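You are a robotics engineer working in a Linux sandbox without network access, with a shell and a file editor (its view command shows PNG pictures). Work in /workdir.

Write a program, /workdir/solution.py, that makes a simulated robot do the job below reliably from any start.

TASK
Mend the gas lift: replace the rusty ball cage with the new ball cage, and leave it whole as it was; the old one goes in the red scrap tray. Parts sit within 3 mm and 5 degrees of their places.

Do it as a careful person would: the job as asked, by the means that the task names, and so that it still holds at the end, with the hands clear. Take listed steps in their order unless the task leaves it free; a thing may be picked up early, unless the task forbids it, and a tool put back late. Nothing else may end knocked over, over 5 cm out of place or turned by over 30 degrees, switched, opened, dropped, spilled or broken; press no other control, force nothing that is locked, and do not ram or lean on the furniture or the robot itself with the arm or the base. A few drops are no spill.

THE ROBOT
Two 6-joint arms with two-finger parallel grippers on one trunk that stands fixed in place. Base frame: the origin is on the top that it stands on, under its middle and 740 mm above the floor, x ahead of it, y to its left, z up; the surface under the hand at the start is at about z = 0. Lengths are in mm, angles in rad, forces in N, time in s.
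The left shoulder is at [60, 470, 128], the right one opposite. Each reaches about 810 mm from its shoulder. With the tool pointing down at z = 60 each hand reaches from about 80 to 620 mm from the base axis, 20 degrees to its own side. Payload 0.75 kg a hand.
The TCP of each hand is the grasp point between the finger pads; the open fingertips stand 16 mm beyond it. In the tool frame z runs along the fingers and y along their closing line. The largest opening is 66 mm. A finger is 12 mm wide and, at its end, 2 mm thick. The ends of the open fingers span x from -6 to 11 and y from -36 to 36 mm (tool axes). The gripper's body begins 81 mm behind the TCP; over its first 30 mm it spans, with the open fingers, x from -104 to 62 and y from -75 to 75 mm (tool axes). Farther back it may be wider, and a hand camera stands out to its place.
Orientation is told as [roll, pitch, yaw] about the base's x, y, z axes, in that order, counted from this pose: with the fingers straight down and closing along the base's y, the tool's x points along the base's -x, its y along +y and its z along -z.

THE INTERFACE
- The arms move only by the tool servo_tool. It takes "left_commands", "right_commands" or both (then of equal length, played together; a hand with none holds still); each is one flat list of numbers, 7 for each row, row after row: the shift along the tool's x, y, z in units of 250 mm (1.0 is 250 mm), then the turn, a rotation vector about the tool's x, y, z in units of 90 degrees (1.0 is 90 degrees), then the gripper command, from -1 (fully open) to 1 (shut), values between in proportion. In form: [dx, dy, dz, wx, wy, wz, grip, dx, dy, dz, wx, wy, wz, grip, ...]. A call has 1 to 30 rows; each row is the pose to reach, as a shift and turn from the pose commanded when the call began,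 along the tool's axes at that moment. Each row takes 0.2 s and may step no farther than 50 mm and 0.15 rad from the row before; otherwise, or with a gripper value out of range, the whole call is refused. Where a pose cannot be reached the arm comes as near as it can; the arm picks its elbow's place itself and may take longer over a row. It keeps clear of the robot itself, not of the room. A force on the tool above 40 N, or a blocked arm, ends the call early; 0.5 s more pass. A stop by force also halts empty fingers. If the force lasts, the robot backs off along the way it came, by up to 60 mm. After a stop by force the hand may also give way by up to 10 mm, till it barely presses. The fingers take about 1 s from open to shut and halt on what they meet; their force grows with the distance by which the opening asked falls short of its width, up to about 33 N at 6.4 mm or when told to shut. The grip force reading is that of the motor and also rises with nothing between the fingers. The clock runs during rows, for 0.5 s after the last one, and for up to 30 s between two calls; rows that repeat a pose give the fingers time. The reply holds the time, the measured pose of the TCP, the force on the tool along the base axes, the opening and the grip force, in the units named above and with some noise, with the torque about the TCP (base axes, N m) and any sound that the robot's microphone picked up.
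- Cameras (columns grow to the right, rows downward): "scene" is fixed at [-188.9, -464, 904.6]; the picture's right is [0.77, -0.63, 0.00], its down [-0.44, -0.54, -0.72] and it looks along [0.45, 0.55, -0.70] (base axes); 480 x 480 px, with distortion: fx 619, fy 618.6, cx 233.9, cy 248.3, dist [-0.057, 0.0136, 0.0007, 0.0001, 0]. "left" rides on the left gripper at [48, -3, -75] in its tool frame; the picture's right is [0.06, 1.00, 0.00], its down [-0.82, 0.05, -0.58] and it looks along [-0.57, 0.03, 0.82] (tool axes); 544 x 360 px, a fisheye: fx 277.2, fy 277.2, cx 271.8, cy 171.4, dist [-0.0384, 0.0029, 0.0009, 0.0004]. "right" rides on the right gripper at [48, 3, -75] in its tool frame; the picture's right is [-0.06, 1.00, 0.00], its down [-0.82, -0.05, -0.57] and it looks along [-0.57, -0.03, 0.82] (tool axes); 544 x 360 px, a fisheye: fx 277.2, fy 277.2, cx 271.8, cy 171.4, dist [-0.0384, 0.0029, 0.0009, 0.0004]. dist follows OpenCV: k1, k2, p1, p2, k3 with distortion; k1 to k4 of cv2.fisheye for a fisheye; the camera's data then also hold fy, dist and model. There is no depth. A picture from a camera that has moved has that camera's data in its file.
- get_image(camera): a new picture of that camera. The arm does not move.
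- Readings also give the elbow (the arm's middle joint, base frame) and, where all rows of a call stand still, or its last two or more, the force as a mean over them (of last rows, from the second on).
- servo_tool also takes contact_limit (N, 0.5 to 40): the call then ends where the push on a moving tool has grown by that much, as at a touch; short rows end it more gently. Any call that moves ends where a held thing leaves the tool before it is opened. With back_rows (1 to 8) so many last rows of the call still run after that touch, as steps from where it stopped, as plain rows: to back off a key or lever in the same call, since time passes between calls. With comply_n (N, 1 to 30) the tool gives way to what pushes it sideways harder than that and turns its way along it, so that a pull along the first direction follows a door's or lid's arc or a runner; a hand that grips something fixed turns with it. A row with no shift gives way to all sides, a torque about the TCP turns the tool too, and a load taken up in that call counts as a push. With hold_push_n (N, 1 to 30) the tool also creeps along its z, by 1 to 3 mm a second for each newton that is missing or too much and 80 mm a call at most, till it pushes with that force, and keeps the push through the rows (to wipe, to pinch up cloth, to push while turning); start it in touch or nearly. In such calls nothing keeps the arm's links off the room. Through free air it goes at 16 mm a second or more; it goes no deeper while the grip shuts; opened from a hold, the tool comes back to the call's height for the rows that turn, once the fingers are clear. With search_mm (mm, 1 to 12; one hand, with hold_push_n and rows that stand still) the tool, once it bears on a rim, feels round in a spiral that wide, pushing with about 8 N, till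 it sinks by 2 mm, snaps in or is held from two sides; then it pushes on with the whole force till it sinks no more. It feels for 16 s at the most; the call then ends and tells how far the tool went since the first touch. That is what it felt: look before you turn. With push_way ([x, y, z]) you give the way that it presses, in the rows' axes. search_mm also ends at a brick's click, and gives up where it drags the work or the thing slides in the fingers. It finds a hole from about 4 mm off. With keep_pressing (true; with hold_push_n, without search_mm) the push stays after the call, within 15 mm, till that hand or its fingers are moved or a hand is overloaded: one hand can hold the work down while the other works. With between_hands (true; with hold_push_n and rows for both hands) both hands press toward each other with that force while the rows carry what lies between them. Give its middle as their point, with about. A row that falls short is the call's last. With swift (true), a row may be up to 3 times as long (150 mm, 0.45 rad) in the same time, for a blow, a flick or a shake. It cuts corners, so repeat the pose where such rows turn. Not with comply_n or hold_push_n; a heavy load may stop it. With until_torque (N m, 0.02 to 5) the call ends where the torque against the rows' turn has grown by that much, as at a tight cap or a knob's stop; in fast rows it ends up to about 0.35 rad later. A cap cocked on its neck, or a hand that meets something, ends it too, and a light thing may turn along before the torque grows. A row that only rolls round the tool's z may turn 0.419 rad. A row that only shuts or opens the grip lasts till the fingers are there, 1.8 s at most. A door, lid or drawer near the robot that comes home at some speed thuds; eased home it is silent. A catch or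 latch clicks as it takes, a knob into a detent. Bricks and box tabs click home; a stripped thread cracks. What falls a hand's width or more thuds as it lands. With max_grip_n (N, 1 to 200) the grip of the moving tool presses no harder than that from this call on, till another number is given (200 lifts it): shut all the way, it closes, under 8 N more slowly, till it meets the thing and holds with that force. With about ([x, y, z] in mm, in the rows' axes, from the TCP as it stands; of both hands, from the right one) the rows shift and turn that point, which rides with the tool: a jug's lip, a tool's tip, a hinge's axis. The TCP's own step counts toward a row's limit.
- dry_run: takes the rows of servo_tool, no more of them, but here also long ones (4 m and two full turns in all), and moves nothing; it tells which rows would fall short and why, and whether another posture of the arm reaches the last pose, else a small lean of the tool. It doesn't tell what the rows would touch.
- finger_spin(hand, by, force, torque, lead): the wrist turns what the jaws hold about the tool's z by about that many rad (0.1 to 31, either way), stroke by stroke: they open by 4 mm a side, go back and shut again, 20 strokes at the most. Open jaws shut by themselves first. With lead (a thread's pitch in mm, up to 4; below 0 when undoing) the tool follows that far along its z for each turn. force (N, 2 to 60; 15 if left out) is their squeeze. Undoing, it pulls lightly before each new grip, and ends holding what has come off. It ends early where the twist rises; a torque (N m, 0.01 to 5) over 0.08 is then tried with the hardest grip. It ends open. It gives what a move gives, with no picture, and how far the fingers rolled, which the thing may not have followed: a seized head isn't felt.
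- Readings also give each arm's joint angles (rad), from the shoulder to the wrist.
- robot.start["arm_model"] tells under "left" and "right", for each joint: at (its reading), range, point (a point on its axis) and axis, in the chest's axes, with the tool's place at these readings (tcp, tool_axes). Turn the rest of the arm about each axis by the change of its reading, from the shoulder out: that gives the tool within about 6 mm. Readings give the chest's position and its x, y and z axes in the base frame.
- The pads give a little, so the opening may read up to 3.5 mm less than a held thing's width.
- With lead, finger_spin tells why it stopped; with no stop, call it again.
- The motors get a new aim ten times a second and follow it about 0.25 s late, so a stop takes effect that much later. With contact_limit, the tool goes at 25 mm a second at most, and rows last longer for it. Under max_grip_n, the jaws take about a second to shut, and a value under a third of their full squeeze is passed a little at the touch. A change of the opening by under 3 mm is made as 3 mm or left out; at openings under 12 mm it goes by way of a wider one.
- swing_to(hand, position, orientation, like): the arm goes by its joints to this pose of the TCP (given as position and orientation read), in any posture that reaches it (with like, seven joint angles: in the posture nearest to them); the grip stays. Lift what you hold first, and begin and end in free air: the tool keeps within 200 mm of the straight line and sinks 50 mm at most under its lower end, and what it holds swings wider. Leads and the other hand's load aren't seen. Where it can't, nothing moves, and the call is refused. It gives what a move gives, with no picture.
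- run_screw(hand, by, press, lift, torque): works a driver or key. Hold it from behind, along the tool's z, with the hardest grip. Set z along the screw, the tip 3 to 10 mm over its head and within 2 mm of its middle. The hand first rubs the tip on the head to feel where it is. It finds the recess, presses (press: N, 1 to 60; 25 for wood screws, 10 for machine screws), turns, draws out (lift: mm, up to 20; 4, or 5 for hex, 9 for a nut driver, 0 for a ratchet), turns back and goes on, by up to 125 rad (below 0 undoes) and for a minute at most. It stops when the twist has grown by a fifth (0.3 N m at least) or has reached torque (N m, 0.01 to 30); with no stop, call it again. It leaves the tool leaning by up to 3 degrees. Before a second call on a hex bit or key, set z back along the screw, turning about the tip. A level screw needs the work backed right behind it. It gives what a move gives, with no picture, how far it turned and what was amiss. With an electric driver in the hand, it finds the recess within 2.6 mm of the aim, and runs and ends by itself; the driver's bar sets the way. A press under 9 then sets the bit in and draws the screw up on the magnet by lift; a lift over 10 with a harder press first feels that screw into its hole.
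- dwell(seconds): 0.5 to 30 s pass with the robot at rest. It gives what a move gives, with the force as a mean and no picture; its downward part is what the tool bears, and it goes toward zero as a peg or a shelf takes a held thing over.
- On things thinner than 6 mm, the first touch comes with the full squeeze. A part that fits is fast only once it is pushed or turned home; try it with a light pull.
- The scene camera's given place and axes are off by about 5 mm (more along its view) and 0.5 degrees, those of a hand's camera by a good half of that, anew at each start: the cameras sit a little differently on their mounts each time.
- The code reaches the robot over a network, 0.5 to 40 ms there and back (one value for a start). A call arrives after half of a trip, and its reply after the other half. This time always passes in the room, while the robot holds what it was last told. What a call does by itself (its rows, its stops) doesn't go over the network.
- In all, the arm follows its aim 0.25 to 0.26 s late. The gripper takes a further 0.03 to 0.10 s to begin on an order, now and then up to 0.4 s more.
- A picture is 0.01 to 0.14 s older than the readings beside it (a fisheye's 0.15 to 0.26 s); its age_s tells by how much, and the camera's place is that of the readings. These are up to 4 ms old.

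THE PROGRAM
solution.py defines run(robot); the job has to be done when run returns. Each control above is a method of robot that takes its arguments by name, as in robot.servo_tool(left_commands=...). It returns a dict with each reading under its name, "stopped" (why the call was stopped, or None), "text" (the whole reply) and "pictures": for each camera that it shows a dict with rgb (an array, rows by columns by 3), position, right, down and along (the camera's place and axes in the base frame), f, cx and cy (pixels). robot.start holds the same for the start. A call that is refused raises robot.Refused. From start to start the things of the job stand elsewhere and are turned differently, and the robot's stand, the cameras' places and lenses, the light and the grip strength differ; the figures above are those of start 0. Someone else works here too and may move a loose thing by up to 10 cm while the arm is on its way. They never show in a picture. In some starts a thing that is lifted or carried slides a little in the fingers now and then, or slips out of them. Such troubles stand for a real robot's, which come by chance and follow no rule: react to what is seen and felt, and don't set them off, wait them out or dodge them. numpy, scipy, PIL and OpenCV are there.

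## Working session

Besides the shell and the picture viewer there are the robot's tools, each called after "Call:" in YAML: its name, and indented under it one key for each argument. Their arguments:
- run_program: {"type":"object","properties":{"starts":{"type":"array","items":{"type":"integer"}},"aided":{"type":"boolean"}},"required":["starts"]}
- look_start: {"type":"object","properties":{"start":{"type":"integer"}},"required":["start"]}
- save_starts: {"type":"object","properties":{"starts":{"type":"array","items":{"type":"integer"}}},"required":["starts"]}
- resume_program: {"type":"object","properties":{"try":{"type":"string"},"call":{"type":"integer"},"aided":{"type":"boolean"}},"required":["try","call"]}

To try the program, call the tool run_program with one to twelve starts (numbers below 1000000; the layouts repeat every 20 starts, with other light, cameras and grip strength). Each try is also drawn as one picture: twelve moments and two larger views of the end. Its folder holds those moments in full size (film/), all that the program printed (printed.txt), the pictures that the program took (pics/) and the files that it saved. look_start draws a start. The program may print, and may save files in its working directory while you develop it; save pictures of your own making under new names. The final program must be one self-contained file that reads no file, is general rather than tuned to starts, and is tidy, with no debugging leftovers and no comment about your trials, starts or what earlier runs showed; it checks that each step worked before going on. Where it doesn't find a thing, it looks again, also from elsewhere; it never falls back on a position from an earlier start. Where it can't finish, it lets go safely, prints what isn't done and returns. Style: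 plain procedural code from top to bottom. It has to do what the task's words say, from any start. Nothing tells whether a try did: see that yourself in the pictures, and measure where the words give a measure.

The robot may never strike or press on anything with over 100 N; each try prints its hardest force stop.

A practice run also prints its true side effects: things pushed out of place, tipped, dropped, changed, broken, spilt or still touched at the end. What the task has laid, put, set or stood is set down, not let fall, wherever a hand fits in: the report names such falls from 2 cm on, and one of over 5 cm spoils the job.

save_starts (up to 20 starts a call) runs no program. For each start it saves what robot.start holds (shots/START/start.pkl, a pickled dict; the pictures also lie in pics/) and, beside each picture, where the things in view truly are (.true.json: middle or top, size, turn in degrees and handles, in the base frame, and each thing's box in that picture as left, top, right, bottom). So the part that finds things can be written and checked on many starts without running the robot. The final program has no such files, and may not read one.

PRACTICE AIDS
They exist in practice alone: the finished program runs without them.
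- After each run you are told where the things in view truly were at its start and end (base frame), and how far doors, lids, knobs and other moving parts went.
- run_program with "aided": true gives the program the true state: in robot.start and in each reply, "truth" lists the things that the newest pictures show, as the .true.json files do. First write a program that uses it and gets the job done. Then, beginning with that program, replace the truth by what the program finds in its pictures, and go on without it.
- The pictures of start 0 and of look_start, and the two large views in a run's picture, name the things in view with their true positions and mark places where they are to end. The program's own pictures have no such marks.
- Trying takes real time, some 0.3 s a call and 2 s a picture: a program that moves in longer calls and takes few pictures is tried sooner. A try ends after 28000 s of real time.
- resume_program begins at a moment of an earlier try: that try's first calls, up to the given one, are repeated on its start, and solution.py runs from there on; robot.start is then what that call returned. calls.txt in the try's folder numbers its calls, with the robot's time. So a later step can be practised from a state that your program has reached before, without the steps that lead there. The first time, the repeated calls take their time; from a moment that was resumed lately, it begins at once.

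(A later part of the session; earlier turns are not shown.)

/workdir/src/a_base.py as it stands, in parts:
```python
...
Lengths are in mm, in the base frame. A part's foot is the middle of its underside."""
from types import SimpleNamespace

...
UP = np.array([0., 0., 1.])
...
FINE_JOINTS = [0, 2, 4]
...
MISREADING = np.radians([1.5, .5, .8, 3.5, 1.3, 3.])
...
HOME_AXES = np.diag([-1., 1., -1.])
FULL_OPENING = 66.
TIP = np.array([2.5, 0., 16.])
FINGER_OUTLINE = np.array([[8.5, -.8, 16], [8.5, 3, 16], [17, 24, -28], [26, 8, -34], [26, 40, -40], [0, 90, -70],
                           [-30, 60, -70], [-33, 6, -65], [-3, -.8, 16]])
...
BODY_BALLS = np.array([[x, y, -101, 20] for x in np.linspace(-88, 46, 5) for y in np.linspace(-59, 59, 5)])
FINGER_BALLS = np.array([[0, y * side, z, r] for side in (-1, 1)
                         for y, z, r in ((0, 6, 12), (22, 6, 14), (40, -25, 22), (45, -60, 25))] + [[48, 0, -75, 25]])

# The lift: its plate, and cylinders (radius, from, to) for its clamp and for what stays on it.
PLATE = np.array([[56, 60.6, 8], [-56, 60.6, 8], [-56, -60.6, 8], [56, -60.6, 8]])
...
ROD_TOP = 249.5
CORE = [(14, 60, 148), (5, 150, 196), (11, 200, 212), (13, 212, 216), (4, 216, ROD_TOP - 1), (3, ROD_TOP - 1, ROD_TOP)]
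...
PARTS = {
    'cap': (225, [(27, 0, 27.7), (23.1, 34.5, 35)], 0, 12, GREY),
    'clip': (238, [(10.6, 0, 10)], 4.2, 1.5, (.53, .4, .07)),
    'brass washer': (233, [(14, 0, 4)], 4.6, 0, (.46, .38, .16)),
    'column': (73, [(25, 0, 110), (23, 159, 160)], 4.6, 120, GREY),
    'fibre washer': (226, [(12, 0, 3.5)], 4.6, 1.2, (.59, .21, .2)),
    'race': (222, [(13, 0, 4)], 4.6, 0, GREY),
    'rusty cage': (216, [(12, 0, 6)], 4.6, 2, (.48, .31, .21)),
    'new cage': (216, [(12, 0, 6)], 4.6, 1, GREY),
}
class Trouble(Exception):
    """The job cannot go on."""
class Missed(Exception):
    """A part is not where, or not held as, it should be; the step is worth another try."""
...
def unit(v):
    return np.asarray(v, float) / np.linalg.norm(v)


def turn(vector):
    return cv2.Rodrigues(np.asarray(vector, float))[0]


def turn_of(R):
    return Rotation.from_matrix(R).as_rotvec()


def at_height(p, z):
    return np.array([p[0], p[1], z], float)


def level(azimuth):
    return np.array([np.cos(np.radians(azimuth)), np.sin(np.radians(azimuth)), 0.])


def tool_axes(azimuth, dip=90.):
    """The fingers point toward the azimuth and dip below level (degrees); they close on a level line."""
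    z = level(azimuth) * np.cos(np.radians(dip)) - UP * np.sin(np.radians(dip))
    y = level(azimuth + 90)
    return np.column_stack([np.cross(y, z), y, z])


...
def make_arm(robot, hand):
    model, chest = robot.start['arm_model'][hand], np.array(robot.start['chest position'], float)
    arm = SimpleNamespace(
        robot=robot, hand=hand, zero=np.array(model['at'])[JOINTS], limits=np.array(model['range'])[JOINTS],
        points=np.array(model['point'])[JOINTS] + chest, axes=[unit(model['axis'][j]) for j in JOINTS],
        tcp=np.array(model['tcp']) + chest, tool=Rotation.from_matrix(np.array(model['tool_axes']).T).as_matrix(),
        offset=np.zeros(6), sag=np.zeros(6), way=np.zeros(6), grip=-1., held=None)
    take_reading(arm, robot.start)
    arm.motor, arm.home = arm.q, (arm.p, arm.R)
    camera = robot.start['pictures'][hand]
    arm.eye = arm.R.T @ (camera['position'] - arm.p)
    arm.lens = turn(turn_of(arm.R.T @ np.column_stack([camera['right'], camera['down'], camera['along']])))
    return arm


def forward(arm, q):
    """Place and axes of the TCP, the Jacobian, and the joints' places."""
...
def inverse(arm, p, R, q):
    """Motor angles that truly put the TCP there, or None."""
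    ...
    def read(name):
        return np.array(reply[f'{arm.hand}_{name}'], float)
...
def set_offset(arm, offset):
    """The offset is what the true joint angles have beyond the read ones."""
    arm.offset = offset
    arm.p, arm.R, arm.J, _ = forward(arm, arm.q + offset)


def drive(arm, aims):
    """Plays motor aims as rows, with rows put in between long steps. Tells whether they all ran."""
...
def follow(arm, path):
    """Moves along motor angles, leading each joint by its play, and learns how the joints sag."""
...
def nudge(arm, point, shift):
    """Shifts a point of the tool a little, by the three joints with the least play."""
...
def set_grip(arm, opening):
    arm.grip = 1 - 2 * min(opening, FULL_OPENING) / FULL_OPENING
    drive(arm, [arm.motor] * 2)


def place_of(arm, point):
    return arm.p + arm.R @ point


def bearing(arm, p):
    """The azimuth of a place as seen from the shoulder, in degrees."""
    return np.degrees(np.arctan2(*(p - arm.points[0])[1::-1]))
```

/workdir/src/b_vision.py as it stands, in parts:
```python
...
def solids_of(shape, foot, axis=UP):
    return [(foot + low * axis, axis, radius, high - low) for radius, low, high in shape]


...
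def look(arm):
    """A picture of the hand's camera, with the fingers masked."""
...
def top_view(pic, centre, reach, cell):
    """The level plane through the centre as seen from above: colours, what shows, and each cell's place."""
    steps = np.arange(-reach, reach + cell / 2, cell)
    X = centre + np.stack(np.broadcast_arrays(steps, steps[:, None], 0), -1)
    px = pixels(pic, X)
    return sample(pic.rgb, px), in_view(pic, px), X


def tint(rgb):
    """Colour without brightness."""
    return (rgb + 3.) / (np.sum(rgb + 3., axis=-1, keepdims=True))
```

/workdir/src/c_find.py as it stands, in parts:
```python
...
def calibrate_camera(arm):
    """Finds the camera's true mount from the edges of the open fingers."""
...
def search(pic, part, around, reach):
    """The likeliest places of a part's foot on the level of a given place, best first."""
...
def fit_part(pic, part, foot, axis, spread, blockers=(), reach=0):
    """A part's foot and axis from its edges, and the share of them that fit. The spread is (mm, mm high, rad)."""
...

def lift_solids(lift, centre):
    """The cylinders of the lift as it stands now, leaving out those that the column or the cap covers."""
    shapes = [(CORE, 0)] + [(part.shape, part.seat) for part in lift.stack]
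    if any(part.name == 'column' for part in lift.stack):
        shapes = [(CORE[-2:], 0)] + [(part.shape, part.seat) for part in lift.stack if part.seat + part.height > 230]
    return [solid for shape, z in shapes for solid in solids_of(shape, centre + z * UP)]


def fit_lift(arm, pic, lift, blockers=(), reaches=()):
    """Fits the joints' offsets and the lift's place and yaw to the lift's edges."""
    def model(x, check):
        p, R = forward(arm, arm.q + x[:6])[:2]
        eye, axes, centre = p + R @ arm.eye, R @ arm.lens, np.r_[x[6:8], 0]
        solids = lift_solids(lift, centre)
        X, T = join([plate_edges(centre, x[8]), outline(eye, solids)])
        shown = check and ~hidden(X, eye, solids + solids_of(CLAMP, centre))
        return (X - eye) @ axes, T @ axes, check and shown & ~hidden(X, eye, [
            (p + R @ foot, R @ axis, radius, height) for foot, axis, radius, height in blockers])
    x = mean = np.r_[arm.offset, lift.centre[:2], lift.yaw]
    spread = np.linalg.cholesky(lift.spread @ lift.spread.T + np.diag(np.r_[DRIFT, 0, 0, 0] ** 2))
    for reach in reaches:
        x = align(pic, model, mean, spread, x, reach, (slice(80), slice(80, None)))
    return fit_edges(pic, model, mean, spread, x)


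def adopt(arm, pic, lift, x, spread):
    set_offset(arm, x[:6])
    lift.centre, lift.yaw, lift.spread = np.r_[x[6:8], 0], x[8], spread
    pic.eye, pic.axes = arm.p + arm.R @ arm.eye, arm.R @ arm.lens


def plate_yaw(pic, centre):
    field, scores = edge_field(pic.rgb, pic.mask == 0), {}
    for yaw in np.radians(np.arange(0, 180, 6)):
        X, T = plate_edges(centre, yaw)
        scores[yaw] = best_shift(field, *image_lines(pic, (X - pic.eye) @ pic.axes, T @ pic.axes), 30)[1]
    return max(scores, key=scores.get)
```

```bash
cd /workdir; sed -i 's/lift\.centre/site.centre/g; s/lift\.yaw/site.yaw/g; s/lift\.spread/site.spread/g; s/lift\.stack/site.stack/g; s/lift_solids(lift/lift_solids(site/g; s/pic, lift,/pic, site,/g' src/c_find.py
cat > src/d_move.py <<'EOF'


# ---------------------------------------------------------------- moving about

def obstacles(site):
    """Rows of x, y, radius and top for the upright things that the arm must keep clear of."""
    rows = list(TRUNK)
    if site.centre is not None:
        rows += [[*site.centre[:2], 48, 62], [*site.centre[:2], 14, ROD_TOP]]
        rows += [[*site.centre[:2], part.radius, part.seat + part.height] for part in site.stack]
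    rows += [[*part.place[:2], part.radius, part.place[2] + part.height]
             for part in site.parts.values() if part.place is not None]
    return np.array(rows, float)


def clearance(arm, q, things, with_fingers):
    """The least gap between these things and the forearm and hand, with or without the fingers and their load."""
    p, R, _, joints = forward(arm, q + arm.offset)
    hand = [BODY_BALLS] + [FINGER_BALLS] * with_fingers
    if with_fingers and arm.held:
        part = arm.held
        hand.append([[*(part.foot + part.axis * z), part.radius] for z in np.arange(.8 * part.radius, part.height + 15, 20)])
    hand = np.concatenate(hand)
    links = np.r_[np.linspace(joints[2], joints[4], 12), np.linspace(joints[4], p - 110 * R[:, 2], 3)]
    X, radii = np.r_[p + hand[:, :3] @ R.T, links], np.r_[hand[:, 3], np.full(len(links), 35.)]
    beside = np.linalg.norm(X[:, None, :2] - things[:, :2], axis=2) - things[:, 2]
    return (np.hypot(beside.clip(0), (X[:, 2:] - things[:, 3]).clip(0)) - radii[:, None]).min()


def straight(arm, q, p, R, stride=30.):
    """Motor angles along the straight line from q to a pose, or None."""
    p0, R0 = forward(arm, q + arm.offset)[:2]
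    swing = turn_of(R0.T @ R)
    count, path = 1 + int(max(np.linalg.norm(p - p0) / stride, np.linalg.norm(swing) / .09)), []
    for k in range(1, count + 1):
        q = inverse(arm, p0 + (p - p0) * k / count, R0 @ turn(swing * k / count), q)
        if q is None:
            return None
        path.append(q)
    return path


def reaching(arm, p, R):
    """Motor angles for a pose in the arm's usual posture, or None."""
    return inverse(arm, p, R, np.r_[np.radians(bearing(arm, p)), .3, 1.2, 0, 1.5, 0])


def route(arm, site, p, R):
    """A clear way to a pose: direct if it is short, else up, across and down, else by way of the lift's top."""
    things = obstacles(site)
    cruise = CRUISE + (arm.held.hold if arm.held else 0)

    def raised(p, R):
        heights = [z for z in np.arange(cruise, p[2], -30.) if reaching(arm, at_height(p, z + 8), R) is not None]
        return [(at_height(p, heights[0]), R)] if heights else []
    ways = [[]] * int(np.linalg.norm((p - arm.p)[:2]) < 90) + [raised(arm.p, arm.R) + raised(p, R)]
    if site.centre is not None:
        ways.append(raised(arm.p, arm.R) + [(at_height(site.centre, cruise), tool_axes(bearing(arm, site.centre)))] + raised(p, R))
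    for corners in ways:
        path = [arm.q]
        for corner in corners + [(p, R)]:
            upright = np.linalg.norm((corner[0] - forward(arm, path[-1] + arm.offset)[0])[:2]) < 6
            leg = straight(arm, path[-1], *corner)
            if leg is None or min(clearance(arm, q, things, not upright) for q in leg) < 5:
                break
            path += leg
        else:
            return path[1:]
    return None


def check_moved(arm, done):
    if arm.held and not grips(arm, arm.held):
        name, arm.held = arm.held.name, None
        raise Missed(f'the {name} slipped out of the fingers')
    if not done:
        raise Missed('the arm was stopped on its way')


def grips(arm, part):
    return abs(arm.width - (2 * part.radius - SQUEEZE)) < (1.1 if part.height < 8 else 2.5)


def travel(arm, site, point, target, R):
    """Brings a point of the tool to the target, clear of everything. Tells whether there was a way."""
    path = route(arm, site, target - R @ point, R)
    if path:
        check_moved(arm, follow(arm, path))
    return bool(path)


def must_travel(arm, site, point, target, R):
    if not travel(arm, site, point, target, R):
        raise Trouble(f'there is no clear way to {np.round(target)}')


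def slide(arm, point, target, R=None, stride=12.):
    """Brings a point of the tool straight to the target, where the way is known to be clear."""
    R = arm.R if R is None else R
    path = straight(arm, arm.q, target - R @ point, R, stride)
    if path is None:
        raise Trouble(f'{np.round(target)} is out of reach')
    check_moved(arm, follow(arm, path))


def rise(arm, height):
    slide(arm, TIP, place_of(arm, TIP) + height * UP)


def descend(arm, point, target, step=2., press=5.):
    """Lowers a point of the tool to the target in short steps, steering it sideways on the way.

    Tells whether it came to bear on something first. Friction shows in the force, so only its rise counts."""
    free, owed = max(arm.force[2], arm.drag), 0.
    while True:
        miss, before = target - place_of(arm, point), arm.p[2]
        if miss[2] > -.5:
            return False
        left = max(-miss[2] - min(owed, 1.5), .6)
        down = left / max(round(left / step), 1)
        check_moved(arm, nudge(arm, point, at_height(.7 * miss, -down)))
        sunk = before - arm.p[2]
        owed = max(owed + down - sunk, 0)
        if sunk < .6 * down and (arm.force[2] > free + press or owed > 1.2 * press):
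            return True
        if sunk > .6 * down and owed < 1.5:
            free = arm.drag = max(arm.force[2], .5 * (free + arm.force[2]))


def ease(arm):
    """Takes the push off the tool without lifting it."""
    arm.way = np.zeros(6)
    drive(arm, [np.where(np.isin(range(6), FINE_JOINTS), arm.q + arm.sag, arm.motor)])


def choose_axes(arm, site, target, dips):
    """The plainest orientation in which the fingertips reach a place with room to spare, or None."""
    things, best = obstacles(site), (-np.inf, None)
    for dip in dips:
        for swivel in (0, 20, -20, 40, -40, 60, -60):
            R = tool_axes(bearing(arm, target) + swivel, dip)
            postures = [reaching(arm, target + z * UP - R @ TIP, R) for z in (-5, 40, 90)]
            if all(q is not None for q in postures):
                gap = min(clearance(arm, q, things, False) for q in postures)
                merit = min(gap, 30) - abs(swivel) / 8 - (dips[0] - dip) / 3
                if gap > 8 and merit > best[0]:
                    best = merit, R
    return best[1]
EOF
cat > src/e_job.py <<'EOF'


# ---------------------------------------------------------------- looking about

def make_part(name):
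    seat, shape, hole, hold, colour = PARTS[name]
    column = name == 'column'
    return SimpleNamespace(name=name, seat=seat, shape=shape, hole=hole, hold=hold, tint=np.array(colour), place=None,
                           radius=shape[0][0], height=shape[-1][2], dip=60 if column else 90, point=TIP - [0, 0, 8 * column])


def around_shoulder(arm, distance, azimuth, z):
    return at_height(arm.points[0] + distance * level(azimuth), z)


def lookouts(arm, site, near=None):
    """Pictures from one place after another: first over a given place and round it, then over the whole table."""
    places = [around_shoulder(arm, distance, azimuth, 270) for distance, azimuth in LOOKOUTS]
    if near is not None:
        out, side = level(bearing(arm, near)), level(bearing(arm, near) + 90)
        places = [near + a * out + b * side + z * UP
                  for a, b, z in ((-25, 0, 75), (-70, 0, 170), (-130, 70, 170), (-130, -70, 170))] + places
    for place in places:
        if travel(arm, site, TIP, place, tool_axes(bearing(arm, place))):
            yield look(arm)


def find_lift(arm, site):
    for distance, azimuth in ((240, 15), (280, 25), (220, 0)):
        must_travel(arm, site, TIP, around_shoulder(arm, distance, azimuth, 240), tool_axes(azimuth))
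        if calibrate_camera(arm):
            break
    else:
        raise Trouble("the hand's camera does not show the fingers clearly")
    site.table = np.median(tint(look(arm).rgb[20:120, 170:370]), axis=(0, 1))
    cap = site.parts['cap']
    for distance, azimuth in LOOKOUTS:
        if travel(arm, site, TIP, around_shoulder(arm, distance, azimuth, 300), tool_axes(azimuth)):
            pic = look(arm)
            for foot in search(pic, cap, at_height(arm.p + 60 * level(azimuth), cap.seat), 160):
                site.centre = at_height(foot, 0)
                site.yaw, site.spread = plate_yaw(pic, site.centre), np.diag(np.r_[MISREADING, 20, 20, .06])
                x, share, spread = fit_lift(arm, pic, site, reaches=(36, 8))
                if share > .6:
                    return adopt(arm, pic, site, x, spread)
            site.centre = None
    raise Trouble('the gas lift was not found')


def look_at_lift(arm, site):
    """A picture of the lift, from which the arm's true pose is corrected."""
    pic = look(arm)
    load = solids_of(arm.held.shape, arm.held.foot, arm.held.axis) if arm.held else []
    for reaches in ((), (10,), (24, 8)):
        x, share, spread = fit_lift(arm, pic, site, load, reaches)
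        if share > .55:
            adopt(arm, pic, site, x, spread)
            return pic
    raise Missed('the lift does not look as it should')


def identify(pic, site, part, around, reach):
    """The foot of a part that the picture shows lying within reach of a place, or None."""
    others = [other.place for other in site.parts.values() if other is not part and other.place is not None]
    fits = []
    for guess in search(pic, part, around, reach):
        foot, _, share = fit_part(pic, part, guess, UP, (6, 8, .02))
        rgb, valid, _ = top_view(pic, at_height(foot, 0), 70, 4)
        on_table = np.mean(np.linalg.norm(tint(rgb[valid]) - site.table, axis=1) < .06) > .15 if valid.any() else False
        if share > .5 and on_table and -10 < foot[2] < 35 and all(np.linalg.norm((foot - p)[:2]) > 15 for p in others):
            fits.append((share - np.linalg.norm(foot - around) / 1500, foot))
    return max(fits, key=lambda fit: fit[0])[1] if fits else None


def find_part(arm, site, part):
    """Finds a loose part and leaves the open fingers above it. Gives the tool's axes for taking it."""
    for pic in lookouts(arm, site, part.place):
        around = at_height(pic.eye + .6 * pic.eye[2] * unit(at_height(pic.axes[:, 2], 0)), 0)
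        foot = identify(pic, site, part, around if part.place is None else at_height(around, part.place[2]), pic.eye[2])
        for _ in range(3):
            if foot is None:
                break
            part.place = foot
            R = choose_axes(arm, site, foot + part.hold * UP, [part.dip])
            if R is None or not travel(arm, site, part.point, foot + (part.height + 25) * UP, R):
                break
            foot = identify(look(arm), site, part, foot, 40)
            if foot is not None and np.linalg.norm((foot - part.place)[:2]) < 10:
                part.place = foot
                return R
    raise Trouble(f'the {part.name} was not found within reach')


def spot_tray(pic):
    """The middle of the red tray's floor and whether the picture shows all of the tray; or None."""
    rgb, valid, X = top_view(pic, at_height(pic.eye + 200 * unit(at_height(pic.axes[:, 2], 0)), 20), 340, 2)
    colour = tint(rgb)
    red = ((colour[..., 0] > .52) & (colour[..., 1] < colour[..., 2] + .07) & valid).astype(np.uint8)
    contours = cv2.findContours(cv2.morphologyEx(red, cv2.MORPH_OPEN, np.ones((5, 5))), cv2.RETR_EXTERNAL, cv2.CHAIN_APPROX_SIMPLE)[0]
    blob = max(contours, key=cv2.contourArea, default=None)
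    if blob is None or cv2.contourArea(blob) * 4 < 2500:
        return None
    (column, row), size, _ = cv2.minAreaRect(blob)
    return at_height(X[int(row), int(column)], TRAY_FLOOR), np.abs(np.sort(size) * 2 - TRAY_SIZE).max() < 18


def find_tray(arm, site):
    for pic in lookouts(arm, site):
        seen = spot_tray(pic)
        if seen and seen[1]:
            return seen[0]
    raise Trouble('the scrap tray was not found')


def is_free(pic, site, spot, radius):
    rgb, valid, X = top_view(pic, spot, radius, 2)
    inside = valid & (np.linalg.norm(X - spot, axis=2) < radius)
    return inside.sum() > 100 and np.mean(np.linalg.norm(tint(rgb[inside]) - site.table, axis=1) > .07) < .03


# ---------------------------------------------------------------- handling the parts

def grasp(arm, part, foot):
    """Shuts the fingers on a part and notes how it sits in them."""
    part.foot, part.axis = arm.R.T @ (at_height(place_of(arm, part.point), foot[2]) - arm.p), arm.R.T @ UP
    set_grip(arm, 0)
    if not grips(arm, part):
        width = arm.width
        set_grip(arm, 2 * part.radius + 12)
        rise(arm, part.height + 10)
        raise Missed(f'the fingers shut to {width:.1f} mm, not on the {part.name}')
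    arm.held, part.place = part, None


def measure_load(arm, pic):
    """Measures how the held part sits in the fingers."""
    part = arm.held
    for spread, reach in (((1.5, .8, .03), 0), ((4, 3, .15), 20)):
        foot, axis, share = fit_part(pic, part, place_of(arm, part.foot), arm.R @ part.axis, spread, reach=reach)
        if share > .55:
            part.foot, part.axis = arm.R.T @ (foot - arm.p), arm.R.T @ axis
            return True
    return False


def release(arm):
    part, arm.held = arm.held, None
    ease(arm)
    set_grip(arm, 2 * part.radius + 12)


def take_off(arm, site, part):
    """Takes the topmost part off the lift."""
    seat, R = site.centre + part.seat * UP, tool_axes(bearing(arm, site.centre), part.dip)
    set_grip(arm, 2 * part.radius + 12)
    must_travel(arm, site, TIP, at_height(seat, max(ROD_TOP, part.seat + part.height) + 14), tool_axes(bearing(arm, seat)))
    pic = look_at_lift(arm, site)
    foot = fit_part(pic, part, seat, UP, (.6, .2, .003), lift_solids(site, site.centre)[:len(CORE)])[0]
    grip = foot + part.hold * UP
    if part.dip < 90:
        slide(arm, part.point, at_height(foot, ROD_TOP + 20), R)
    slide(arm, part.point, grip + 8 * UP, R)
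    if descend(arm, part.point, grip - 2 * UP * (part.name == 'brass washer')):
        ease(arm)
    grasp(arm, part, foot)
    site.stack.remove(part)
    slide(arm, part.foot, at_height(place_of(arm, part.foot), ROD_TOP + 14), R)


def pick_up(arm, site, part):
    """Takes a part from where it lies."""
    set_grip(arm, 2 * part.radius + 14)
    R = find_part(arm, site, part)
    foot = part.place
    flat = foot[2] < 10 and part.hold < 5
    grip = foot + (0 if flat else part.hold) * UP
    slide(arm, part.point, grip + 8 * UP, R)
    if descend(arm, part.point, grip - 8 * flat * UP):
        ease(arm)
        foot = at_height(foot, place_of(arm, TIP)[2]) if flat else foot
    grasp(arm, part, foot)
    rise(arm, 35)


def set_down(arm, site, spot, R):
    """Lowers the held part onto a place and lets go."""
    part = arm.held
    must_travel(arm, site, part.foot, spot + 12 * UP, R)
    if not descend(arm, part.foot, spot - 12 * UP):
        raise Missed(f'nothing bears the {part.name}')
    part.place = place_of(arm, part.foot)
    release(arm)
    rise(arm, part.height - part.hold + 20)


def park(arm, site):
    """Sets the held part down on a free place of the table."""
    part = arm.held
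    for distance in (420, 370) if part.height > 50 else (250, 315, 190):
        for azimuth in range(10 if part.height > 50 else 0, 66, 2):
            spot = around_shoulder(arm, distance, azimuth, 0)
            things = obstacles(site)
            if (np.linalg.norm(things[:, :2] - spot[:2], axis=1) < things[:, 2] + part.radius + 36).any():
                continue
            R = choose_axes(arm, site, spot + part.hold * UP, [part.dip])
            if R is not None and travel(arm, site, part.foot, spot + 110 * UP, R):
                measure_load(arm, look(arm))
                return set_down(arm, site, spot, R)
    raise Trouble(f'there is no free place for the {part.name}')


def scrap(arm, site):
    """Sets the held part down in the scrap tray."""
    spot = find_tray(arm, site)
    R = choose_axes(arm, site, spot, [90, 75, 60])
    if R is None:
        raise Trouble('the scrap tray is out of reach')
    set_down(arm, site, spot, R)


def put_on(arm, site):
    """Threads the held part onto the rod and lowers it to its seat."""
    part = arm.held
    R = tool_axes(bearing(arm, site.centre), part.dip)
    entry = at_height(site.centre, ROD_TOP)
    for attempt in range(5):
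        if part.dip < 90:
            must_travel(arm, site, part.foot, entry + 20 * UP - 150 * level(bearing(arm, entry)), R)
        else:
            must_travel(arm, site, part.foot, entry + 30 * UP, R)
        measure_load(arm, look_at_lift(arm, site))
        entry = at_height(site.centre, ROD_TOP)
        slide(arm, part.foot, entry + 20 * UP, R)
        slide(arm, part.foot, entry + 9 * UP, R)
        seat = at_height(entry, part.seat)
        if part.name == 'clip':
            descend(arm, part.foot, seat - 3 * UP, press=22)
        elif not descend(arm, part.foot, entry - 4 * UP):
            if not descend(arm, part.foot, seat + 5 * UP, step=4, press=7):
                descend(arm, part.foot, seat - 4 * UP, press=22 if part.name == 'cap' else 5)
        if abs(place_of(arm, part.foot)[2] - part.seat) < 2:
            release(arm)
            site.stack.append(part)
            slide(arm, TIP, at_height(place_of(arm, TIP), max(ROD_TOP, part.seat + part.height) + 14))
            return
        slide(arm, part.foot, at_height(place_of(arm, part.foot), ROD_TOP + 15))
    raise Trouble(f'the {part.name} does not go onto the rod')


def carry(arm, site, name, deliver):
    """Takes a part from the lift or the table and delivers it, beginning anew where a step fails."""
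    part = site.parts[name]
    for _ in range(5):
        try:
            if arm.held is None:
                (take_off if part in site.stack else pick_up)(arm, site, part)
            return deliver(arm, site)
        except Missed as missed:
            print(f'{name}: {missed}; trying again')
    raise Trouble(f'the {name} could not be moved')


# ---------------------------------------------------------------- the job

def run(robot):
    arm = make_arm(robot, 'right')
    parts = {name: make_part(name) for name in PARTS}
    covering = ['cap', 'clip', 'brass washer', 'column', 'fibre washer', 'race']
    site = SimpleNamespace(parts=parts, centre=None, stack=[parts[name] for name in ['rusty cage'] + covering[::-1]])
    steps = [(name, park) for name in covering] + [('rusty cage', scrap)]
    steps += [(name, put_on) for name in ['new cage'] + covering[::-1]]
    try:
        find_lift(arm, site)
        while steps:
            carry(arm, site, *steps[0])
            del steps[0]
        travel(arm, site, np.zeros(3), *arm.home)
    except Trouble as trouble:
        print('Stopped:', trouble)
EOF
python3 - <<'EOF'
s=open('/workdir/src/a_base.py').read()
s=s.replace("FULL_OPENING = 66.\n","FULL_OPENING = 66.\nSQUEEZE = 1.6\n")
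s=s.replace("# The lift: its plate","""# The table: the robot's trunk (x, y, radius, top), the TCP's height for crossing it, and places to look from.
TRUNK = [[0, 0, 55, 45], [0, 0, 30, 2000]]
CRUISE = 292.
LOOKOUTS = [(330, 58), (400, 78), (440, 62), (330, 30), (260, 85), (430, 35), (220, 10), (400, 8), (190, 50)]
TRAY_SIZE, TRAY_FLOOR = (90, 130), 4

# The lift: its plate""")
s=s.replace("grip=-1., held=None)","grip=-1., drag=0., held=None)")
open('/workdir/src/a_base.py','w').write(s)
EOF
cat > src/dev.py <<'EOF'


# ---- dev only
import pickle, time, traceback, copy, functools
np.set_printoptions(precision=1, suppress=True, linewidth=200, floatmode='fixed')
D = SimpleNamespace(n=0, calls=0, arm=None, site=None, log=open('log.txt', 'w'), depth=0, t0=time.time())
def LOG(*a):
    print(f"[{D.calls:4d} {D.arm.reply['clock'] if D.arm else 0:6.1f}]" + ' ' * D.depth, *a, file=D.log, flush=True)
class Counted:
    def __init__(self, robot): self.robot = robot; self.start = robot.start; self.Refused = robot.Refused
    def __getattr__(self, name):
        def call(**k):
            r = getattr(self.robot, name)(**k); D.calls += 1
            if r.get('stopped'): LOG('STOPPED', r['stopped'])
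            extra = [l for l in r['text'].split('\n') if any(w in l for w in ('sound', 'hear', 'approached', 'click', 'thud'))]
            if extra: LOG('TEXT', extra)
            if 'truth' in r and name == 'get_image': D.truth = r['truth']
            return r
        return call
def state():
    a = {k: v for k, v in vars(D.arm).items() if k not in ('robot',)}
    a['reply'] = {k: v for k, v in a['reply'].items() if k not in ('pictures', 'truth')}
    return a, D.site
def wrap(name, before=None, after=None):
    f = globals()[name]
    @functools.wraps(f)
    def g(*a, **k):
        if before: before(*a, **k)
        r = f(*a, **k)
        if after: after(r, *a, **k)
        return r
    globals()[name] = g
def truth_of(words):
    return [(t['name'], t.get('centre'), t.get('tilt')) for t in getattr(D, 'truth', []) if any(w in t['name'] for w in words) and 'arm' not in t['name']]
def after_look(pic, arm):
    D.n += 1; pickle.dump((pic.data, state(), getattr(D, 'truth', None)), open(f'p{D.n:03d}.pkl', 'wb')); LOG(f'look p{D.n:03d} tip', place_of(arm, TIP), 'w', arm.width)
def before_carry(arm, site, name, deliver):
    D.site = site; pickle.dump((state(), D.n), open(f's_{D.calls}.pkl', 'wb')); LOG('=====', name, deliver.__name__, f'real {time.time() - D.t0:.0f}')
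def set_site(arm, site): D.arm, D.site = arm, site
wrap('look', after=after_look)
wrap('find_lift', before=set_site)
wrap('carry', before=before_carry)
wrap('calibrate_camera', after=lambda r, arm: LOG('calib', r, arm.eye))
wrap('fit_lift', after=lambda r, arm, *a, **k: LOG(f'fit_lift {r[1]:.2f} moves tip by', (lambda p, R, *_: p + R @ TIP)(*forward(arm, arm.q + r[0][:6])) - place_of(arm, TIP), 'off', np.degrees(r[0][:6]), r[0][6:8]))
wrap('fit_part', after=lambda r, pic, part, foot, *a, **k: LOG(f'fit_part {part.name} {r[2]:.2f}', r[0], 'd', r[0] - foot, 'tilt', np.degrees(r[1][:2])))
wrap('measure_load', after=lambda r, arm, pic: LOG('load', r, arm.held.foot, np.degrees(arm.held.axis[:2])))
wrap('nudge', after=lambda r, arm, point, shift: LOG('  nudge', shift, '->', place_of(arm, point), 'F', arm.force))
wrap('descend', before=lambda arm, point, target, **k: LOG('descend', place_of(arm, point), 'to', target, k, 'F', arm.force), after=lambda r, arm, point, target, **k: LOG('descended', r, 'miss', place_of(arm, point) - target))
wrap('slide', after=lambda r, arm, point, target, *a, **k: LOG('slide', target, 'miss', place_of(arm, point) - target, 'F', arm.force))
wrap('travel', after=lambda r, arm, site, point, target, R: LOG('travel', r, target, 'miss', place_of(arm, point) - target, np.degrees(turn_of(arm.R @ R.T)), 'sag', arm.sag * 1000))
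wrap('set_grip', after=lambda r, arm, w: LOG('grip', w, '->', arm.width, 'tip', place_of(arm, TIP), 'F', arm.force))
wrap('ease', after=lambda r, arm: LOG('ease tip', place_of(arm, TIP), 'F', arm.force))
wrap('spot_tray', after=lambda r, pic: LOG('tray', r))
_print = print
def print(*a, **k):
    _print(*a, **k)
    if 'file' not in k: LOG('PRINT', *a)
_run = run
def run(robot):
    robot = Counted(robot)
    if not RESUME: return _run(robot)
    (a, site), D.n = pickle.load(open(f'/workdir/runs/{RESUME[0]}/s_{RESUME[1]}.pkl', 'rb')); D.calls = RESUME[1]
    arm = SimpleNamespace(**a); arm.robot = robot; set_site(arm, site)
    for name, part in site.parts.items():
        vars(part).update({k: v for k, v in vars(make_part(name)).items() if k != 'place'})
    covering = ['cap', 'clip', 'brass washer', 'column', 'fibre washer', 'race']
    steps = [(name, park) for name in covering] + [('rusty cage', scrap)] + [(name, put_on) for name in ['new cage'] + covering[::-1]]
    try:
        for step in steps[RESUME[2]:RESUME[3]]: carry(arm, site, *step)
    except Trouble as t: print('Stopped:', t)
    pickle.dump((state(), D.n), open(f's_{D.calls}.pkl', 'wb'))
EOF
cat > mk.sh <<'EOF'
#!/bin/bash
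# mk.sh [resume tuple]  -> dev build ; mk.sh final -> clean build
cd /workdir
cat src/a_base.py src/b_vision.py src/c_find.py src/d_move.py src/e_job.py > solution.py
if [ "$1" != final ]; then cat src/dev.py >> solution.py; echo "RESUME = ${1:-None}" >> solution.py; fi
python3 -c "import ast;ast.parse(open('solution.py').read())"; wc -l solution.py
EOF
chmod +x mk.sh; ./mk.sh
cat > /tmp/t5.py <<'EOF'
for f in ('a_base','b_vision','c_find','d_move','e_job'): exec(open(f'/workdir/src/{f}.py').read())
import pickle,time
np.set_printoptions(precision=1, suppress=True, linewidth=200)
a=make_arm(SimpleNamespace(start=pickle.load(open('/workdir/shots/0/start.pkl','rb'))),'right')
for dip in (90,75,60):
    print(dip,[(r,max([z for z in range(0,520,10) if reaching(a,around_shoulder(a,r,50,z),tool_axes(50,dip)) is not None],default=None)) for r in (150,200,250,300,350,400,450,500,550,600,650,700)])
    print('min',[(r,min([z for z in range(0,520,10) if reaching(a,around_shoulder(a,r,50,z),tool_axes(50,dip)) is not None],default=None)) for r in (150,200,250,300,350)])
import json,glob
for s in range(20):
    tr=json.load(open(glob.glob(f'/workdir/shots/{s}/pics/*scene.true.json')[0])); tr=tr if isinstance(tr,list) else tr['things']
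    C=np.r_[[t for t in tr if t['name'] in('outer column','column end cap')][0]['centre'][:2],0]
    T=[t for t in tr if 'scrap tray' in t['name']]
    site=SimpleNamespace(parts={},centre=C,stack=[]); out=f'{s} {C[:2]}'
    for P,dips in [(C+[-120,169,20],[90])]+([(np.r_[(T[0].get('top') or T[0]['centre'])[:2],4],[90,75,60])] if T else []):
        t=time.time(); R=choose_axes(a,site,P,dips)
        if R is None: out+=f' {P} NONE'; continue
        az=np.degrees(np.arctan2(-R[0,1],R[1,1])); a.q=reaching(a,at_height(C,280),tool_axes(bearing(a,C))); set_offset(a,a.offset)
        path=route(a,site,P+12*UP-R@TIP,R)
        out+=f' | {P} sw {az-bearing(a,P):.0f} dip {np.degrees(np.arcsin(-R[2,2])):.0f} gap {clearance(a,reaching(a,P-R@TIP,R),obstacles(site),False):.0f} path {path and len(path)} {path and round(min(clearance(a,q,obstacles(site),False) for q in path))} t {time.time()-t:.2f}'
    print(out)
EOF
python3 /tmp/t5.py
```

```text
993 solution.py
90 [(150, 380), (200, 390), (250, 390), (300, 390), (350, 380), (400, 350), (450, 320), (500, 270), (550, 180), (600, None), (650, None), (700, None)]
min [(150, 0), (200, 0), (250, 0), (300, 0), (350, 0)]
75 [(150, 440), (200, 450), (250, 460), (300, 460), (350, 440), (400, 420), (450, 390), (500, 340), (550, 270), (600, 190), (650, 20), (700, None)]
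min [(150, 0), (200, 0), (250, 0), (300, 0), (350, 0)]
60 [(150, 510), (200, 510), (250, 510), (300, 510), (350, 500), (400, 480), (450, 440), (500, 400), (550, 360), (600, 290), (650, 200), (700, None)]
min [(150, 30), (200, 0), (250, 0), (300, 0), (350, 0)]
0 [ 287. -157.] | [167.  12.  20.] sw 0 dip 90 gap 52 path 17 52 t 0.08 | [313. -16.   4.] sw -60 dip 75 gap 35 path 20 37 t 0.14
1 [ 358. -157.] | [238.  12.  20.] sw 0 dip 90 gap 94 path 16 95 t 0.08 | [366. -19.   4.] sw 0 dip 90 gap 23 path None None t 0.15
2 [287. -87.] | [167.  82.  20.] sw 0 dip 90 gap 63 path None None t 0.13 | [287. 102.   4.] sw -20 dip 75 gap 35 path 14 23 t 0.29
3 [ 287. -157.] | [167.  12.  20.] sw 0 dip 90 gap 52 path 17 52 t 0.06 | [264.  73.   4.] sw 0 dip 75 gap 55 path 16 57 t 0.18
4 [287. -87.] | [167.  82.  20.] sw 0 dip 90 gap 63 path None None t 0.13 | [296.  99.   4.] sw -20 dip 75 gap 28 path 13 23 t 0.29
5 [ 252. -122.] | [132.  47.  20.] sw 20 dip 90 gap 30 path 15 30 t 0.08 | [238.  99.   4.] sw 0 dip 75 gap 31 path 15 33 t 0.24
6 [ 358. -157.] | [238.  12.  20.] sw 0 dip 90 gap 94 path 16 95 t 0.08 | [352.  64.   4.] sw 0 dip 75 gap 62 path 14 38 t 0.29
7 [ 358. -157.] | [238.  12.  20.] sw 0 dip 90 gap 94 path 16 95 t 0.08 | [345.  67.   4.] sw 0 dip 75 gap 68 path 14 38 t 0.29
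8 [ 252. -122.] | [132.  47.  20.] sw 20 dip 90 gap 30 path 15 30 t 0.09 | [243.  89.   4.] sw -20 dip 75 gap 40 path 15 41 t 0.18
9 [217. -87.] | [97. 82. 20.] sw -40 dip 90 gap 28 path None None t 0.12 | [208. 113.   4.] sw -40 dip 75 gap 34 path 14 29 t 0.28
10 [ 287. -157.] | [167.  12.  20.] sw 0 dip 90 gap 52 path 17 52 t 0.07 | [304.   9.   4.] sw -40 dip 75 gap 39 path 16 42 t 0.12
11 [217. -87.] | [97. 82. 20.] sw -40 dip 90 gap 28 path None None t 0.12 | [221.  69.   4.] sw -60 dip 75 gap 27 path 18 28 t 0.15
12 [ 287. -157.] | [167.  12.  20.] sw 0 dip 90 gap 52 path 17 52 t 0.07 | [303.  34.   4.] sw -20 dip 75 gap 35 path 15 37 t 0.13
13 [ 287. -157.] | [167.  12.  20.] sw 0 dip 90 gap 52 path 17 52 t 0.07 | [302.  75.   4.] sw 0 dip 75 gap 32 path 15 34 t 0.25
14 [ 287. -157.] | [167.  12.  20.] sw 0 dip 90 gap 52 path 17 52 t 0.07 | [316.  64.   4.] sw -20 dip 75 gap 34 path 15 35 t 0.24
15 [287. -87.] | [167.  82.  20.] sw 0 dip 90 gap 63 path None None t 0.13 | [310. 119.   4.] sw -20 dip 60 gap 32 path 15 38 t 0.36
16 [ 358. -157.] | [238.  12.  20.] sw 0 dip 90 gap 94 path 16 95 t 0.08 | [394.  -3.   4.] sw -40 dip 75 gap 35 path 14 39 t 0.15
17 [287. -87.] | [167.  82.  20.] sw 0 dip 90 gap 63 path None None t 0.13 | [288. 117.   4.] sw -20 dip 75 gap 38 path None None t 0.36
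18 [287. -87.] | [167.  82.  20.] sw 0 dip 90 gap 63 path None None t 0.13 | [303.  57.   4.] sw -60 dip 75 gap 34 path None None t 0.21
19 [287. -87.] | [167.  82.  20.] sw 0 dip 90 gap 63 path None None t 0.13 | [295.  57.   4.] sw -60 dip 75 gap 40 path None None t 0.20
```

```bash
cd /workdir; python3 - <<'EOF'
s=open('/workdir/src/d_move.py').read()
i=s.index('def route('); j=s.index('def check_moved')
s=s[:i]+'''def ladder(arm, p, R):
    """Corners that lead from a pose up to the height for crossing: straight up, then inward if that is out of reach."""
    cruise, inward = CRUISE + (arm.held.hold if arm.held else 0), -level(bearing(arm, p))
    upward = [at_height(p, z) for z in np.arange(cruise, p[2], -30.)]
    slanted = [at_height(p + inward * distance, cruise) for distance in range(0, 300, 20)] if upward else []
    corners = [next((c for c in choices if reaching(arm, c + 8 * UP, R) is not None), None) for choices in (upward, slanted)]
    return [(corner, R) for corner in corners if corner is not None]


def route(arm, site, p, R):
    """Motor angles along a clear way to a pose, or None: direct if it is short, else up, across and down."""
    things = obstacles(site)
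    for corners in [[]] * int(np.linalg.norm((p - arm.p)[:2]) < 90) + [ladder(arm, arm.p, arm.R) + ladder(arm, p, R)[::-1]]:
        path = [arm.q]
        for corner in corners + [(p, R)]:
            shift = corner[0] - forward(arm, path[-1] + arm.offset)[0]
            if np.linalg.norm(shift) < .1 and corner[0] is not p and len(path) > 1:
                continue
            leg = straight(arm, path[-1], *corner)
            if leg is None or min(clearance(arm, q, things, np.linalg.norm(shift[:2]) > 6) for q in leg) < 5:
                break
            path += leg
        else:
            return path[1:]
    return None


'''+s[j:]
open('/workdir/src/d_move.py','w').write(s)
EOF
python3 /tmp/t5.py | tail -20 | cut -c1-160; ./mk.sh
```

```text
90 [(150, 380), (200, 390), (250, 390), (300, 390), (350, 380), (400, 350), (450, 320), (500, 270), (550, 180), (600, None), (650, None), (700, None)]
min [(150, 0), (200, 0), (250, 0), (300, 0), (350, 0)]
75 [(150, 440), (200, 450), (250, 460), (300, 460), (350, 440), (400, 420), (450, 390), (500, 340), (550, 270), (600, 190), (650, 20), (700, None)]
min [(150, 0), (200, 0), (250, 0), (300, 0), (350, 0)]
60 [(150, 510), (200, 510), (250, 510), (300, 510), (350, 500), (400, 480), (450, 440), (500, 400), (550, 360), (600, 290), (650, 200), (700, None)]
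min [(150, 30), (200, 0), (250, 0), (300, 0), (350, 0)]
996 solution.py
Traceback (most recent call last):
  File "/tmp/t5.py", line 18, in <module>
    path=route(a,site,P+12*UP-R@TIP,R)
  File "<string>", line 67, in route
  File "<string>", line 67, in <genexpr>
  File "<string>", line 19, in clearance
TypeError: can't multiply sequence by non-int of type 'numpy.bool'
```

Call:
run_program:
  starts: [0]
  aided: true

```text
start 0: the program crashed; ended at 0 s after 0 calls; force stops 0; side effects: none; picture: runs/016_start0/film.png
truly, at the start (base frame, mm): new ball cage middle [167.0, 12.0, 22.0], turned -90.0 degrees; outer column middle [287.0, -157.0, 153.0], turned -90.0 degrees; column end cap middle [287.0, -157.0, 243.0], turned -90.0 degrees; red scrap tray top [313.0, -16.0, 4.0], turned -108.0 degrees; arm pad middle [342.0, 378.0, 37.0], turned -90.0 degrees; pad plate middle [420.0, 378.0, 21.0], turned -90.0 degrees; armrest leaflet middle [566.0, 533.0, 133.0], turned -90.0 degrees; armrest column middle [367.0, 764.0, 105.0], turned -90.0 degrees; height trigger middle [227.0, 738.0, 31.0], turned -90.0 degrees; post collar middle [292.0, 778.0, 24.0], turned -90.0 degrees
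truly, at the end (base frame, mm): new ball cage middle [167.0, 12.0, 22.0], turned -90.0 degrees; outer column middle [287.0, -157.0, 153.0], turned -90.0 degrees; column end cap middle [287.0, -157.0, 243.0], turned -90.0 degrees; red scrap tray top [313.0, -16.0, 4.0], turned -108.0 degrees; arm pad middle [342.0, 378.0, 37.0], turned -90.0 degrees; pad plate middle [420.0, 378.0, 21.0], turned -90.0 degrees; armrest leaflet middle [566.0, 533.0, 133.0], turned -90.0 degrees; armrest column middle [367.0, 764.0, 105.0], turned -90.0 degrees; height trigger middle [227.0, 738.0, 31.0], turned -90.0 degrees; post collar middle [292.0, 778.0, 24.0], turned -90.0 degrees
Traceback (most recent call last):
  File "solution.py", line 985, in run
    if not RESUME: return _run(robot)
                          ~~~~^^^^^^^
  File "solution.py", line 918, in run
    find_lift(arm, site)
    ~~~~~~~~~^^^^^^^^^^^
  File "solution.py", line 953, in g
    r = f(*a, **k)
  File "solution.py", line 675, in find_lift
    must_travel(arm, site, TIP, around_shoulder(arm, distance, azimuth, 240), tool_axes(azimuth))
    ~~~~~~~~~~~^^^^^^^^^^^^^^^^^^^^^^^^^^^^^^^^^^^^^^^^^^^^^^^^^^^^^^^^^^^^^^^^^^^^^^^^^^^^^^^^^^
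  File "solution.py", line 590, in must_travel
    if not travel(arm, site, point, target, R):
           ~~~~~~^^^^^^^^^^^^^^^^^^^^^^^^^^^^^
  File "solution.py", line 953, in g
    r = f(*a, **k)
  File "solution.py", line 583, in travel
    path = route(arm, site, target - R @ point, R)
  File "solution.py", line 561, in route
    if leg is None or min(clearance(arm, q, things, np.linalg.norm(shift[:2]) > 6) for q in leg) < 5:
                      ~~~^^^^^^^^^^^^^^^^^^^^^^^^^^^^^^^^^^^^^^^^^^^^^^^^^^^^^^^^^^^^^^^^^^^^^^^
  File "solution.py", line 561, in <genexpr>
    if leg is None or min(clearance(arm, q, things, np.linalg.norm(shift[:2]) > 6) for q in leg) < 5:
                          ~~~~~~~~~^^^^^^^^^^^^^^^^^^^^^^^^^^^^^^^^^^^^^^^^^^^^^^^
  File "solution.py", line 513, in clearance
    hand = [BODY_BALLS] + [FINGER_BALLS] * with_fingers
                          ~~~~~~~~~~~~~~~^~~~~~~~~~~~~~
TypeError: can't multiply sequence by non-int of type 'numpy.bool'
```

```bash
cd /workdir; sed -i 's/hand = \[BODY_BALLS\] + \[FINGER_BALLS\] \* with_fingers/hand = [BODY_BALLS, FINGER_BALLS] if with_fingers else [BODY_BALLS]/' src/d_move.py; wc -l src/*; python3 /tmp/t5.py | tail -20 | cut -c1-160; ./mk.sh
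```

```text
  211 src/a_base.py
  170 src/b_vision.py
  113 src/c_find.py
  151 src/d_move.py
   71 src/dev.py
  279 src/e_job.py
  995 total
0 [ 287. -157.] | [167.  12.  20.] sw 0 dip 90 gap 52 path 18 51 t 0.06 | [313. -16.   4.] sw -60 dip 75 gap 35 path 22 37 t 0.11
1 [ 358. -157.] | [238.  12.  20.] sw 0 dip 90 gap 94 path 18 100 t 0.07 | [366. -19.   4.] sw 0 dip 90 gap 23 path 14 24 t 0.15
2 [287. -87.] | [167.  82.  20.] sw 0 dip 90 gap 63 path 17 39 t 0.11 | [287. 102.   4.] sw -20 dip 75 gap 35 path 16 35 t 0.27
3 [ 287. -157.] | [167.  12.  20.] sw 0 dip 90 gap 52 path 18 51 t 0.06 | [264.  73.   4.] sw 0 dip 75 gap 55 path 17 57 t 0.17
4 [287. -87.] | [167.  82.  20.] sw 0 dip 90 gap 63 path 17 39 t 0.11 | [296.  99.   4.] sw -20 dip 75 gap 28 path 16 28 t 0.27
5 [ 252. -122.] | [132.  47.  20.] sw 20 dip 90 gap 30 path 19 11 t 0.08 | [238.  99.   4.] sw 0 dip 75 gap 31 path 17 33 t 0.21
6 [ 358. -157.] | [238.  12.  20.] sw 0 dip 90 gap 94 path 18 100 t 0.07 | [352.  64.   4.] sw 0 dip 75 gap 62 path 17 62 t 0.26
7 [ 358. -157.] | [238.  12.  20.] sw 0 dip 90 gap 94 path 18 100 t 0.07 | [345.  67.   4.] sw 0 dip 75 gap 68 path 17 68 t 0.26
8 [ 252. -122.] | [132.  47.  20.] sw 20 dip 90 gap 30 path 19 11 t 0.08 | [243.  89.   4.] sw -20 dip 75 gap 40 path 17 41 t 0.16
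9 [217. -87.] | [97. 82. 20.] sw -40 dip 90 gap 28 path None None t 0.09 | [208. 113.   4.] sw -40 dip 75 gap 34 path 18 34 t 0.27
10 [ 287. -157.] | [167.  12.  20.] sw 0 dip 90 gap 52 path 18 51 t 0.06 | [304.   9.   4.] sw -40 dip 75 gap 39 path 18 42 t 0.10
11 [217. -87.] | [97. 82. 20.] sw -40 dip 90 gap 28 path None None t 0.09 | [221.  69.   4.] sw -60 dip 75 gap 27 path 22 28 t 0.14
12 [ 287. -157.] | [167.  12.  20.] sw 0 dip 90 gap 52 path 18 51 t 0.06 | [303.  34.   4.] sw -20 dip 75 gap 35 path 17 37 t 0.12
13 [ 287. -157.] | [167.  12.  20.] sw 0 dip 90 gap 52 path 18 51 t 0.06 | [302.  75.   4.] sw 0 dip 75 gap 32 path 17 34 t 0.24
14 [ 287. -157.] | [167.  12.  20.] sw 0 dip 90 gap 52 path 18 51 t 0.06 | [316.  64.   4.] sw -20 dip 75 gap 34 path 17 35 t 0.21
15 [287. -87.] | [167.  82.  20.] sw 0 dip 90 gap 63 path 17 39 t 0.11 | [310. 119.   4.] sw -20 dip 60 gap 32 path 18 38 t 0.33
16 [ 358. -157.] | [238.  12.  20.] sw 0 dip 90 gap 94 path 18 100 t 0.07 | [394.  -3.   4.] sw -40 dip 75 gap 35 path 18 39 t 0.14
17 [287. -87.] | [167.  82.  20.] sw 0 dip 90 gap 63 path 17 39 t 0.12 | [288. 117.   4.] sw -20 dip 75 gap 38 path 15 38 t 0.31
18 [287. -87.] | [167.  82.  20.] sw 0 dip 90 gap 63 path 17 39 t 0.11 | [303.  57.   4.] sw -60 dip 75 gap 34 path 22 34 t 0.19
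19 [287. -87.] | [167.  82.  20.] sw 0 dip 90 gap 63 path 17 39 t 0.11 | [295.  57.   4.] sw -60 dip 75 gap 40 path 22 40 t 0.17
996 solution.py
```

```bash
cd /workdir; python3 - <<'EOF'
s=open('/workdir/src/d_move.py').read()
i=s.index('def ladder('); j=s.index('def check_moved')
s=s[:i]+'''def ladder(arm, p, R, skew):
    """Corners that lead from a pose to the height for crossing: straight up, and on inward where that is out of reach."""
    cruise, inward = CRUISE + (arm.held.hold if arm.held else 0), -level(bearing(arm, p) + skew)
    upward = [at_height(p, z) for z in np.arange(cruise, p[2], -30.)]
    slanted = [at_height(p + inward * distance, cruise) for distance in range(20, 300, 20)]
    corners = []
    for choices in (upward, slanted):
        if p[2] < cruise and not any(corner[2] == cruise for corner in corners):
            corners += islice((c for c in choices if reaching(arm, c + 8 * UP, R) is not None), 1)
    return [(corner, R) for corner in corners]


def route(arm, site, p, R):
    """Motor angles along a clear way to a pose, or None: direct if it is short, else up, across and down."""
    things = obstacles(site)
    for skew in [None] * int(np.linalg.norm((p - arm.p)[:2]) < 90) + [0, 25, -25]:
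        corners = [] if skew is None else ladder(arm, arm.p, arm.R, skew) + ladder(arm, p, R, skew)[::-1]
        path = [arm.q]
        for corner in corners + [(p, R)]:
            sideways = np.linalg.norm((corner[0] - forward(arm, path[-1] + arm.offset)[0])[:2]) > 6
            leg = straight(arm, path[-1], *corner)
            if leg is None or min(clearance(arm, q, things, sideways) for q in leg) < 5:
                break
            path += leg
        else:
            return path[1:]
    return None


'''+s[j:]
open('/workdir/src/d_move.py','w').write(s)
s=open('/workdir/src/a_base.py').read()
s=s.replace("from types import","from itertools import islice\nfrom types import")
open('/workdir/src/a_base.py','w').write(s)
EOF
python3 /tmp/t5.py | tail -20 | cut -c1-160 | grep -E "None|^(5|9) "; ./mk.sh
```

```text
5 [ 252. -122.] | [132.  47.  20.] sw 20 dip 90 gap 30 path 19 11 t 0.08 | [238.  99.   4.] sw 0 dip 75 gap 31 path 17 33 t 0.22
9 [217. -87.] | [97. 82. 20.] sw -40 dip 90 gap 28 path 17 6 t 0.17 | [208. 113.   4.] sw -40 dip 75 gap 34 path 18 34 t 0.28
999 solution.py
```

Call:
run_program:
  starts: [0]
  aided: true

```text
start 0: the program ran to its end; ended at 356 s after 270 calls; force stops 0; side effects: none; picture: runs/017_start0/film.png
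truly, at the start (base frame, mm): new ball cage middle [167.0, 12.0, 22.0], turned -90.0 degrees; outer column middle [287.0, -157.0, 153.0], turned -90.0 degrees; column end cap middle [287.0, -157.0, 243.0], turned -90.0 degrees; red scrap tray top [313.0, -16.0, 4.0], turned -108.0 degrees; arm pad middle [342.0, 378.0, 37.0], turned -90.0 degrees; pad plate middle [420.0, 378.0, 21.0], turned -90.0 degrees; armrest leaflet middle [566.0, 533.0, 133.0], turned -90.0 degrees; armrest column middle [367.0, 764.0, 105.0], turned -90.0 degrees; height trigger middle [227.0, 738.0, 31.0], turned -90.0 degrees; post collar middle [292.0, 778.0, 24.0], turned -90.0 degrees
truly, at the end (base frame, mm): rubber bumper middle [287.0, -157.0, 206.0], turned -90.0 degrees; bearing race middle [287.0, -157.0, 214.0], turned -90.0 degrees; new ball cage middle [287.0, -157.0, 219.0], turned -112.0 degrees; bearing race middle [287.0, -158.0, 224.0], turned -101.0 degrees; fibre washer middle [222.0, -284.0, 2.0], turned -155.0 degrees; outer column middle [468.0, -398.0, 80.0], turned -134.0 degrees; brass washer middle [267.0, -338.0, 2.0], turned -113.0 degrees; retaining clip middle [292.0, -395.0, 5.0], turned -138.0 degrees; column end cap middle [304.0, -470.0, 18.0], turned -143.0 degrees; rusty ball cage middle [308.0, -29.0, 7.0], turned -144.0 degrees; red scrap tray top [313.0, -22.0, 4.0], turned -108.0 degrees; arm pad middle [342.0, 378.0, 37.0], turned -90.0 degrees; pad plate middle [420.0, 378.0, 21.0], turned -90.0 degrees; armrest leaflet middle [566.0, 533.0, 133.0], turned -90.0 degrees; armrest column middle [367.0, 764.0, 105.0], turned -90.0 degrees; height trigger middle [227.0, 738.0, 31.0], turned -90.0 degrees
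new cage: the fingers shut to 20.4 mm, not on the new cage; trying again
race: the race slipped out of the fingers; trying again
Stopped: the race was not found within reach
```

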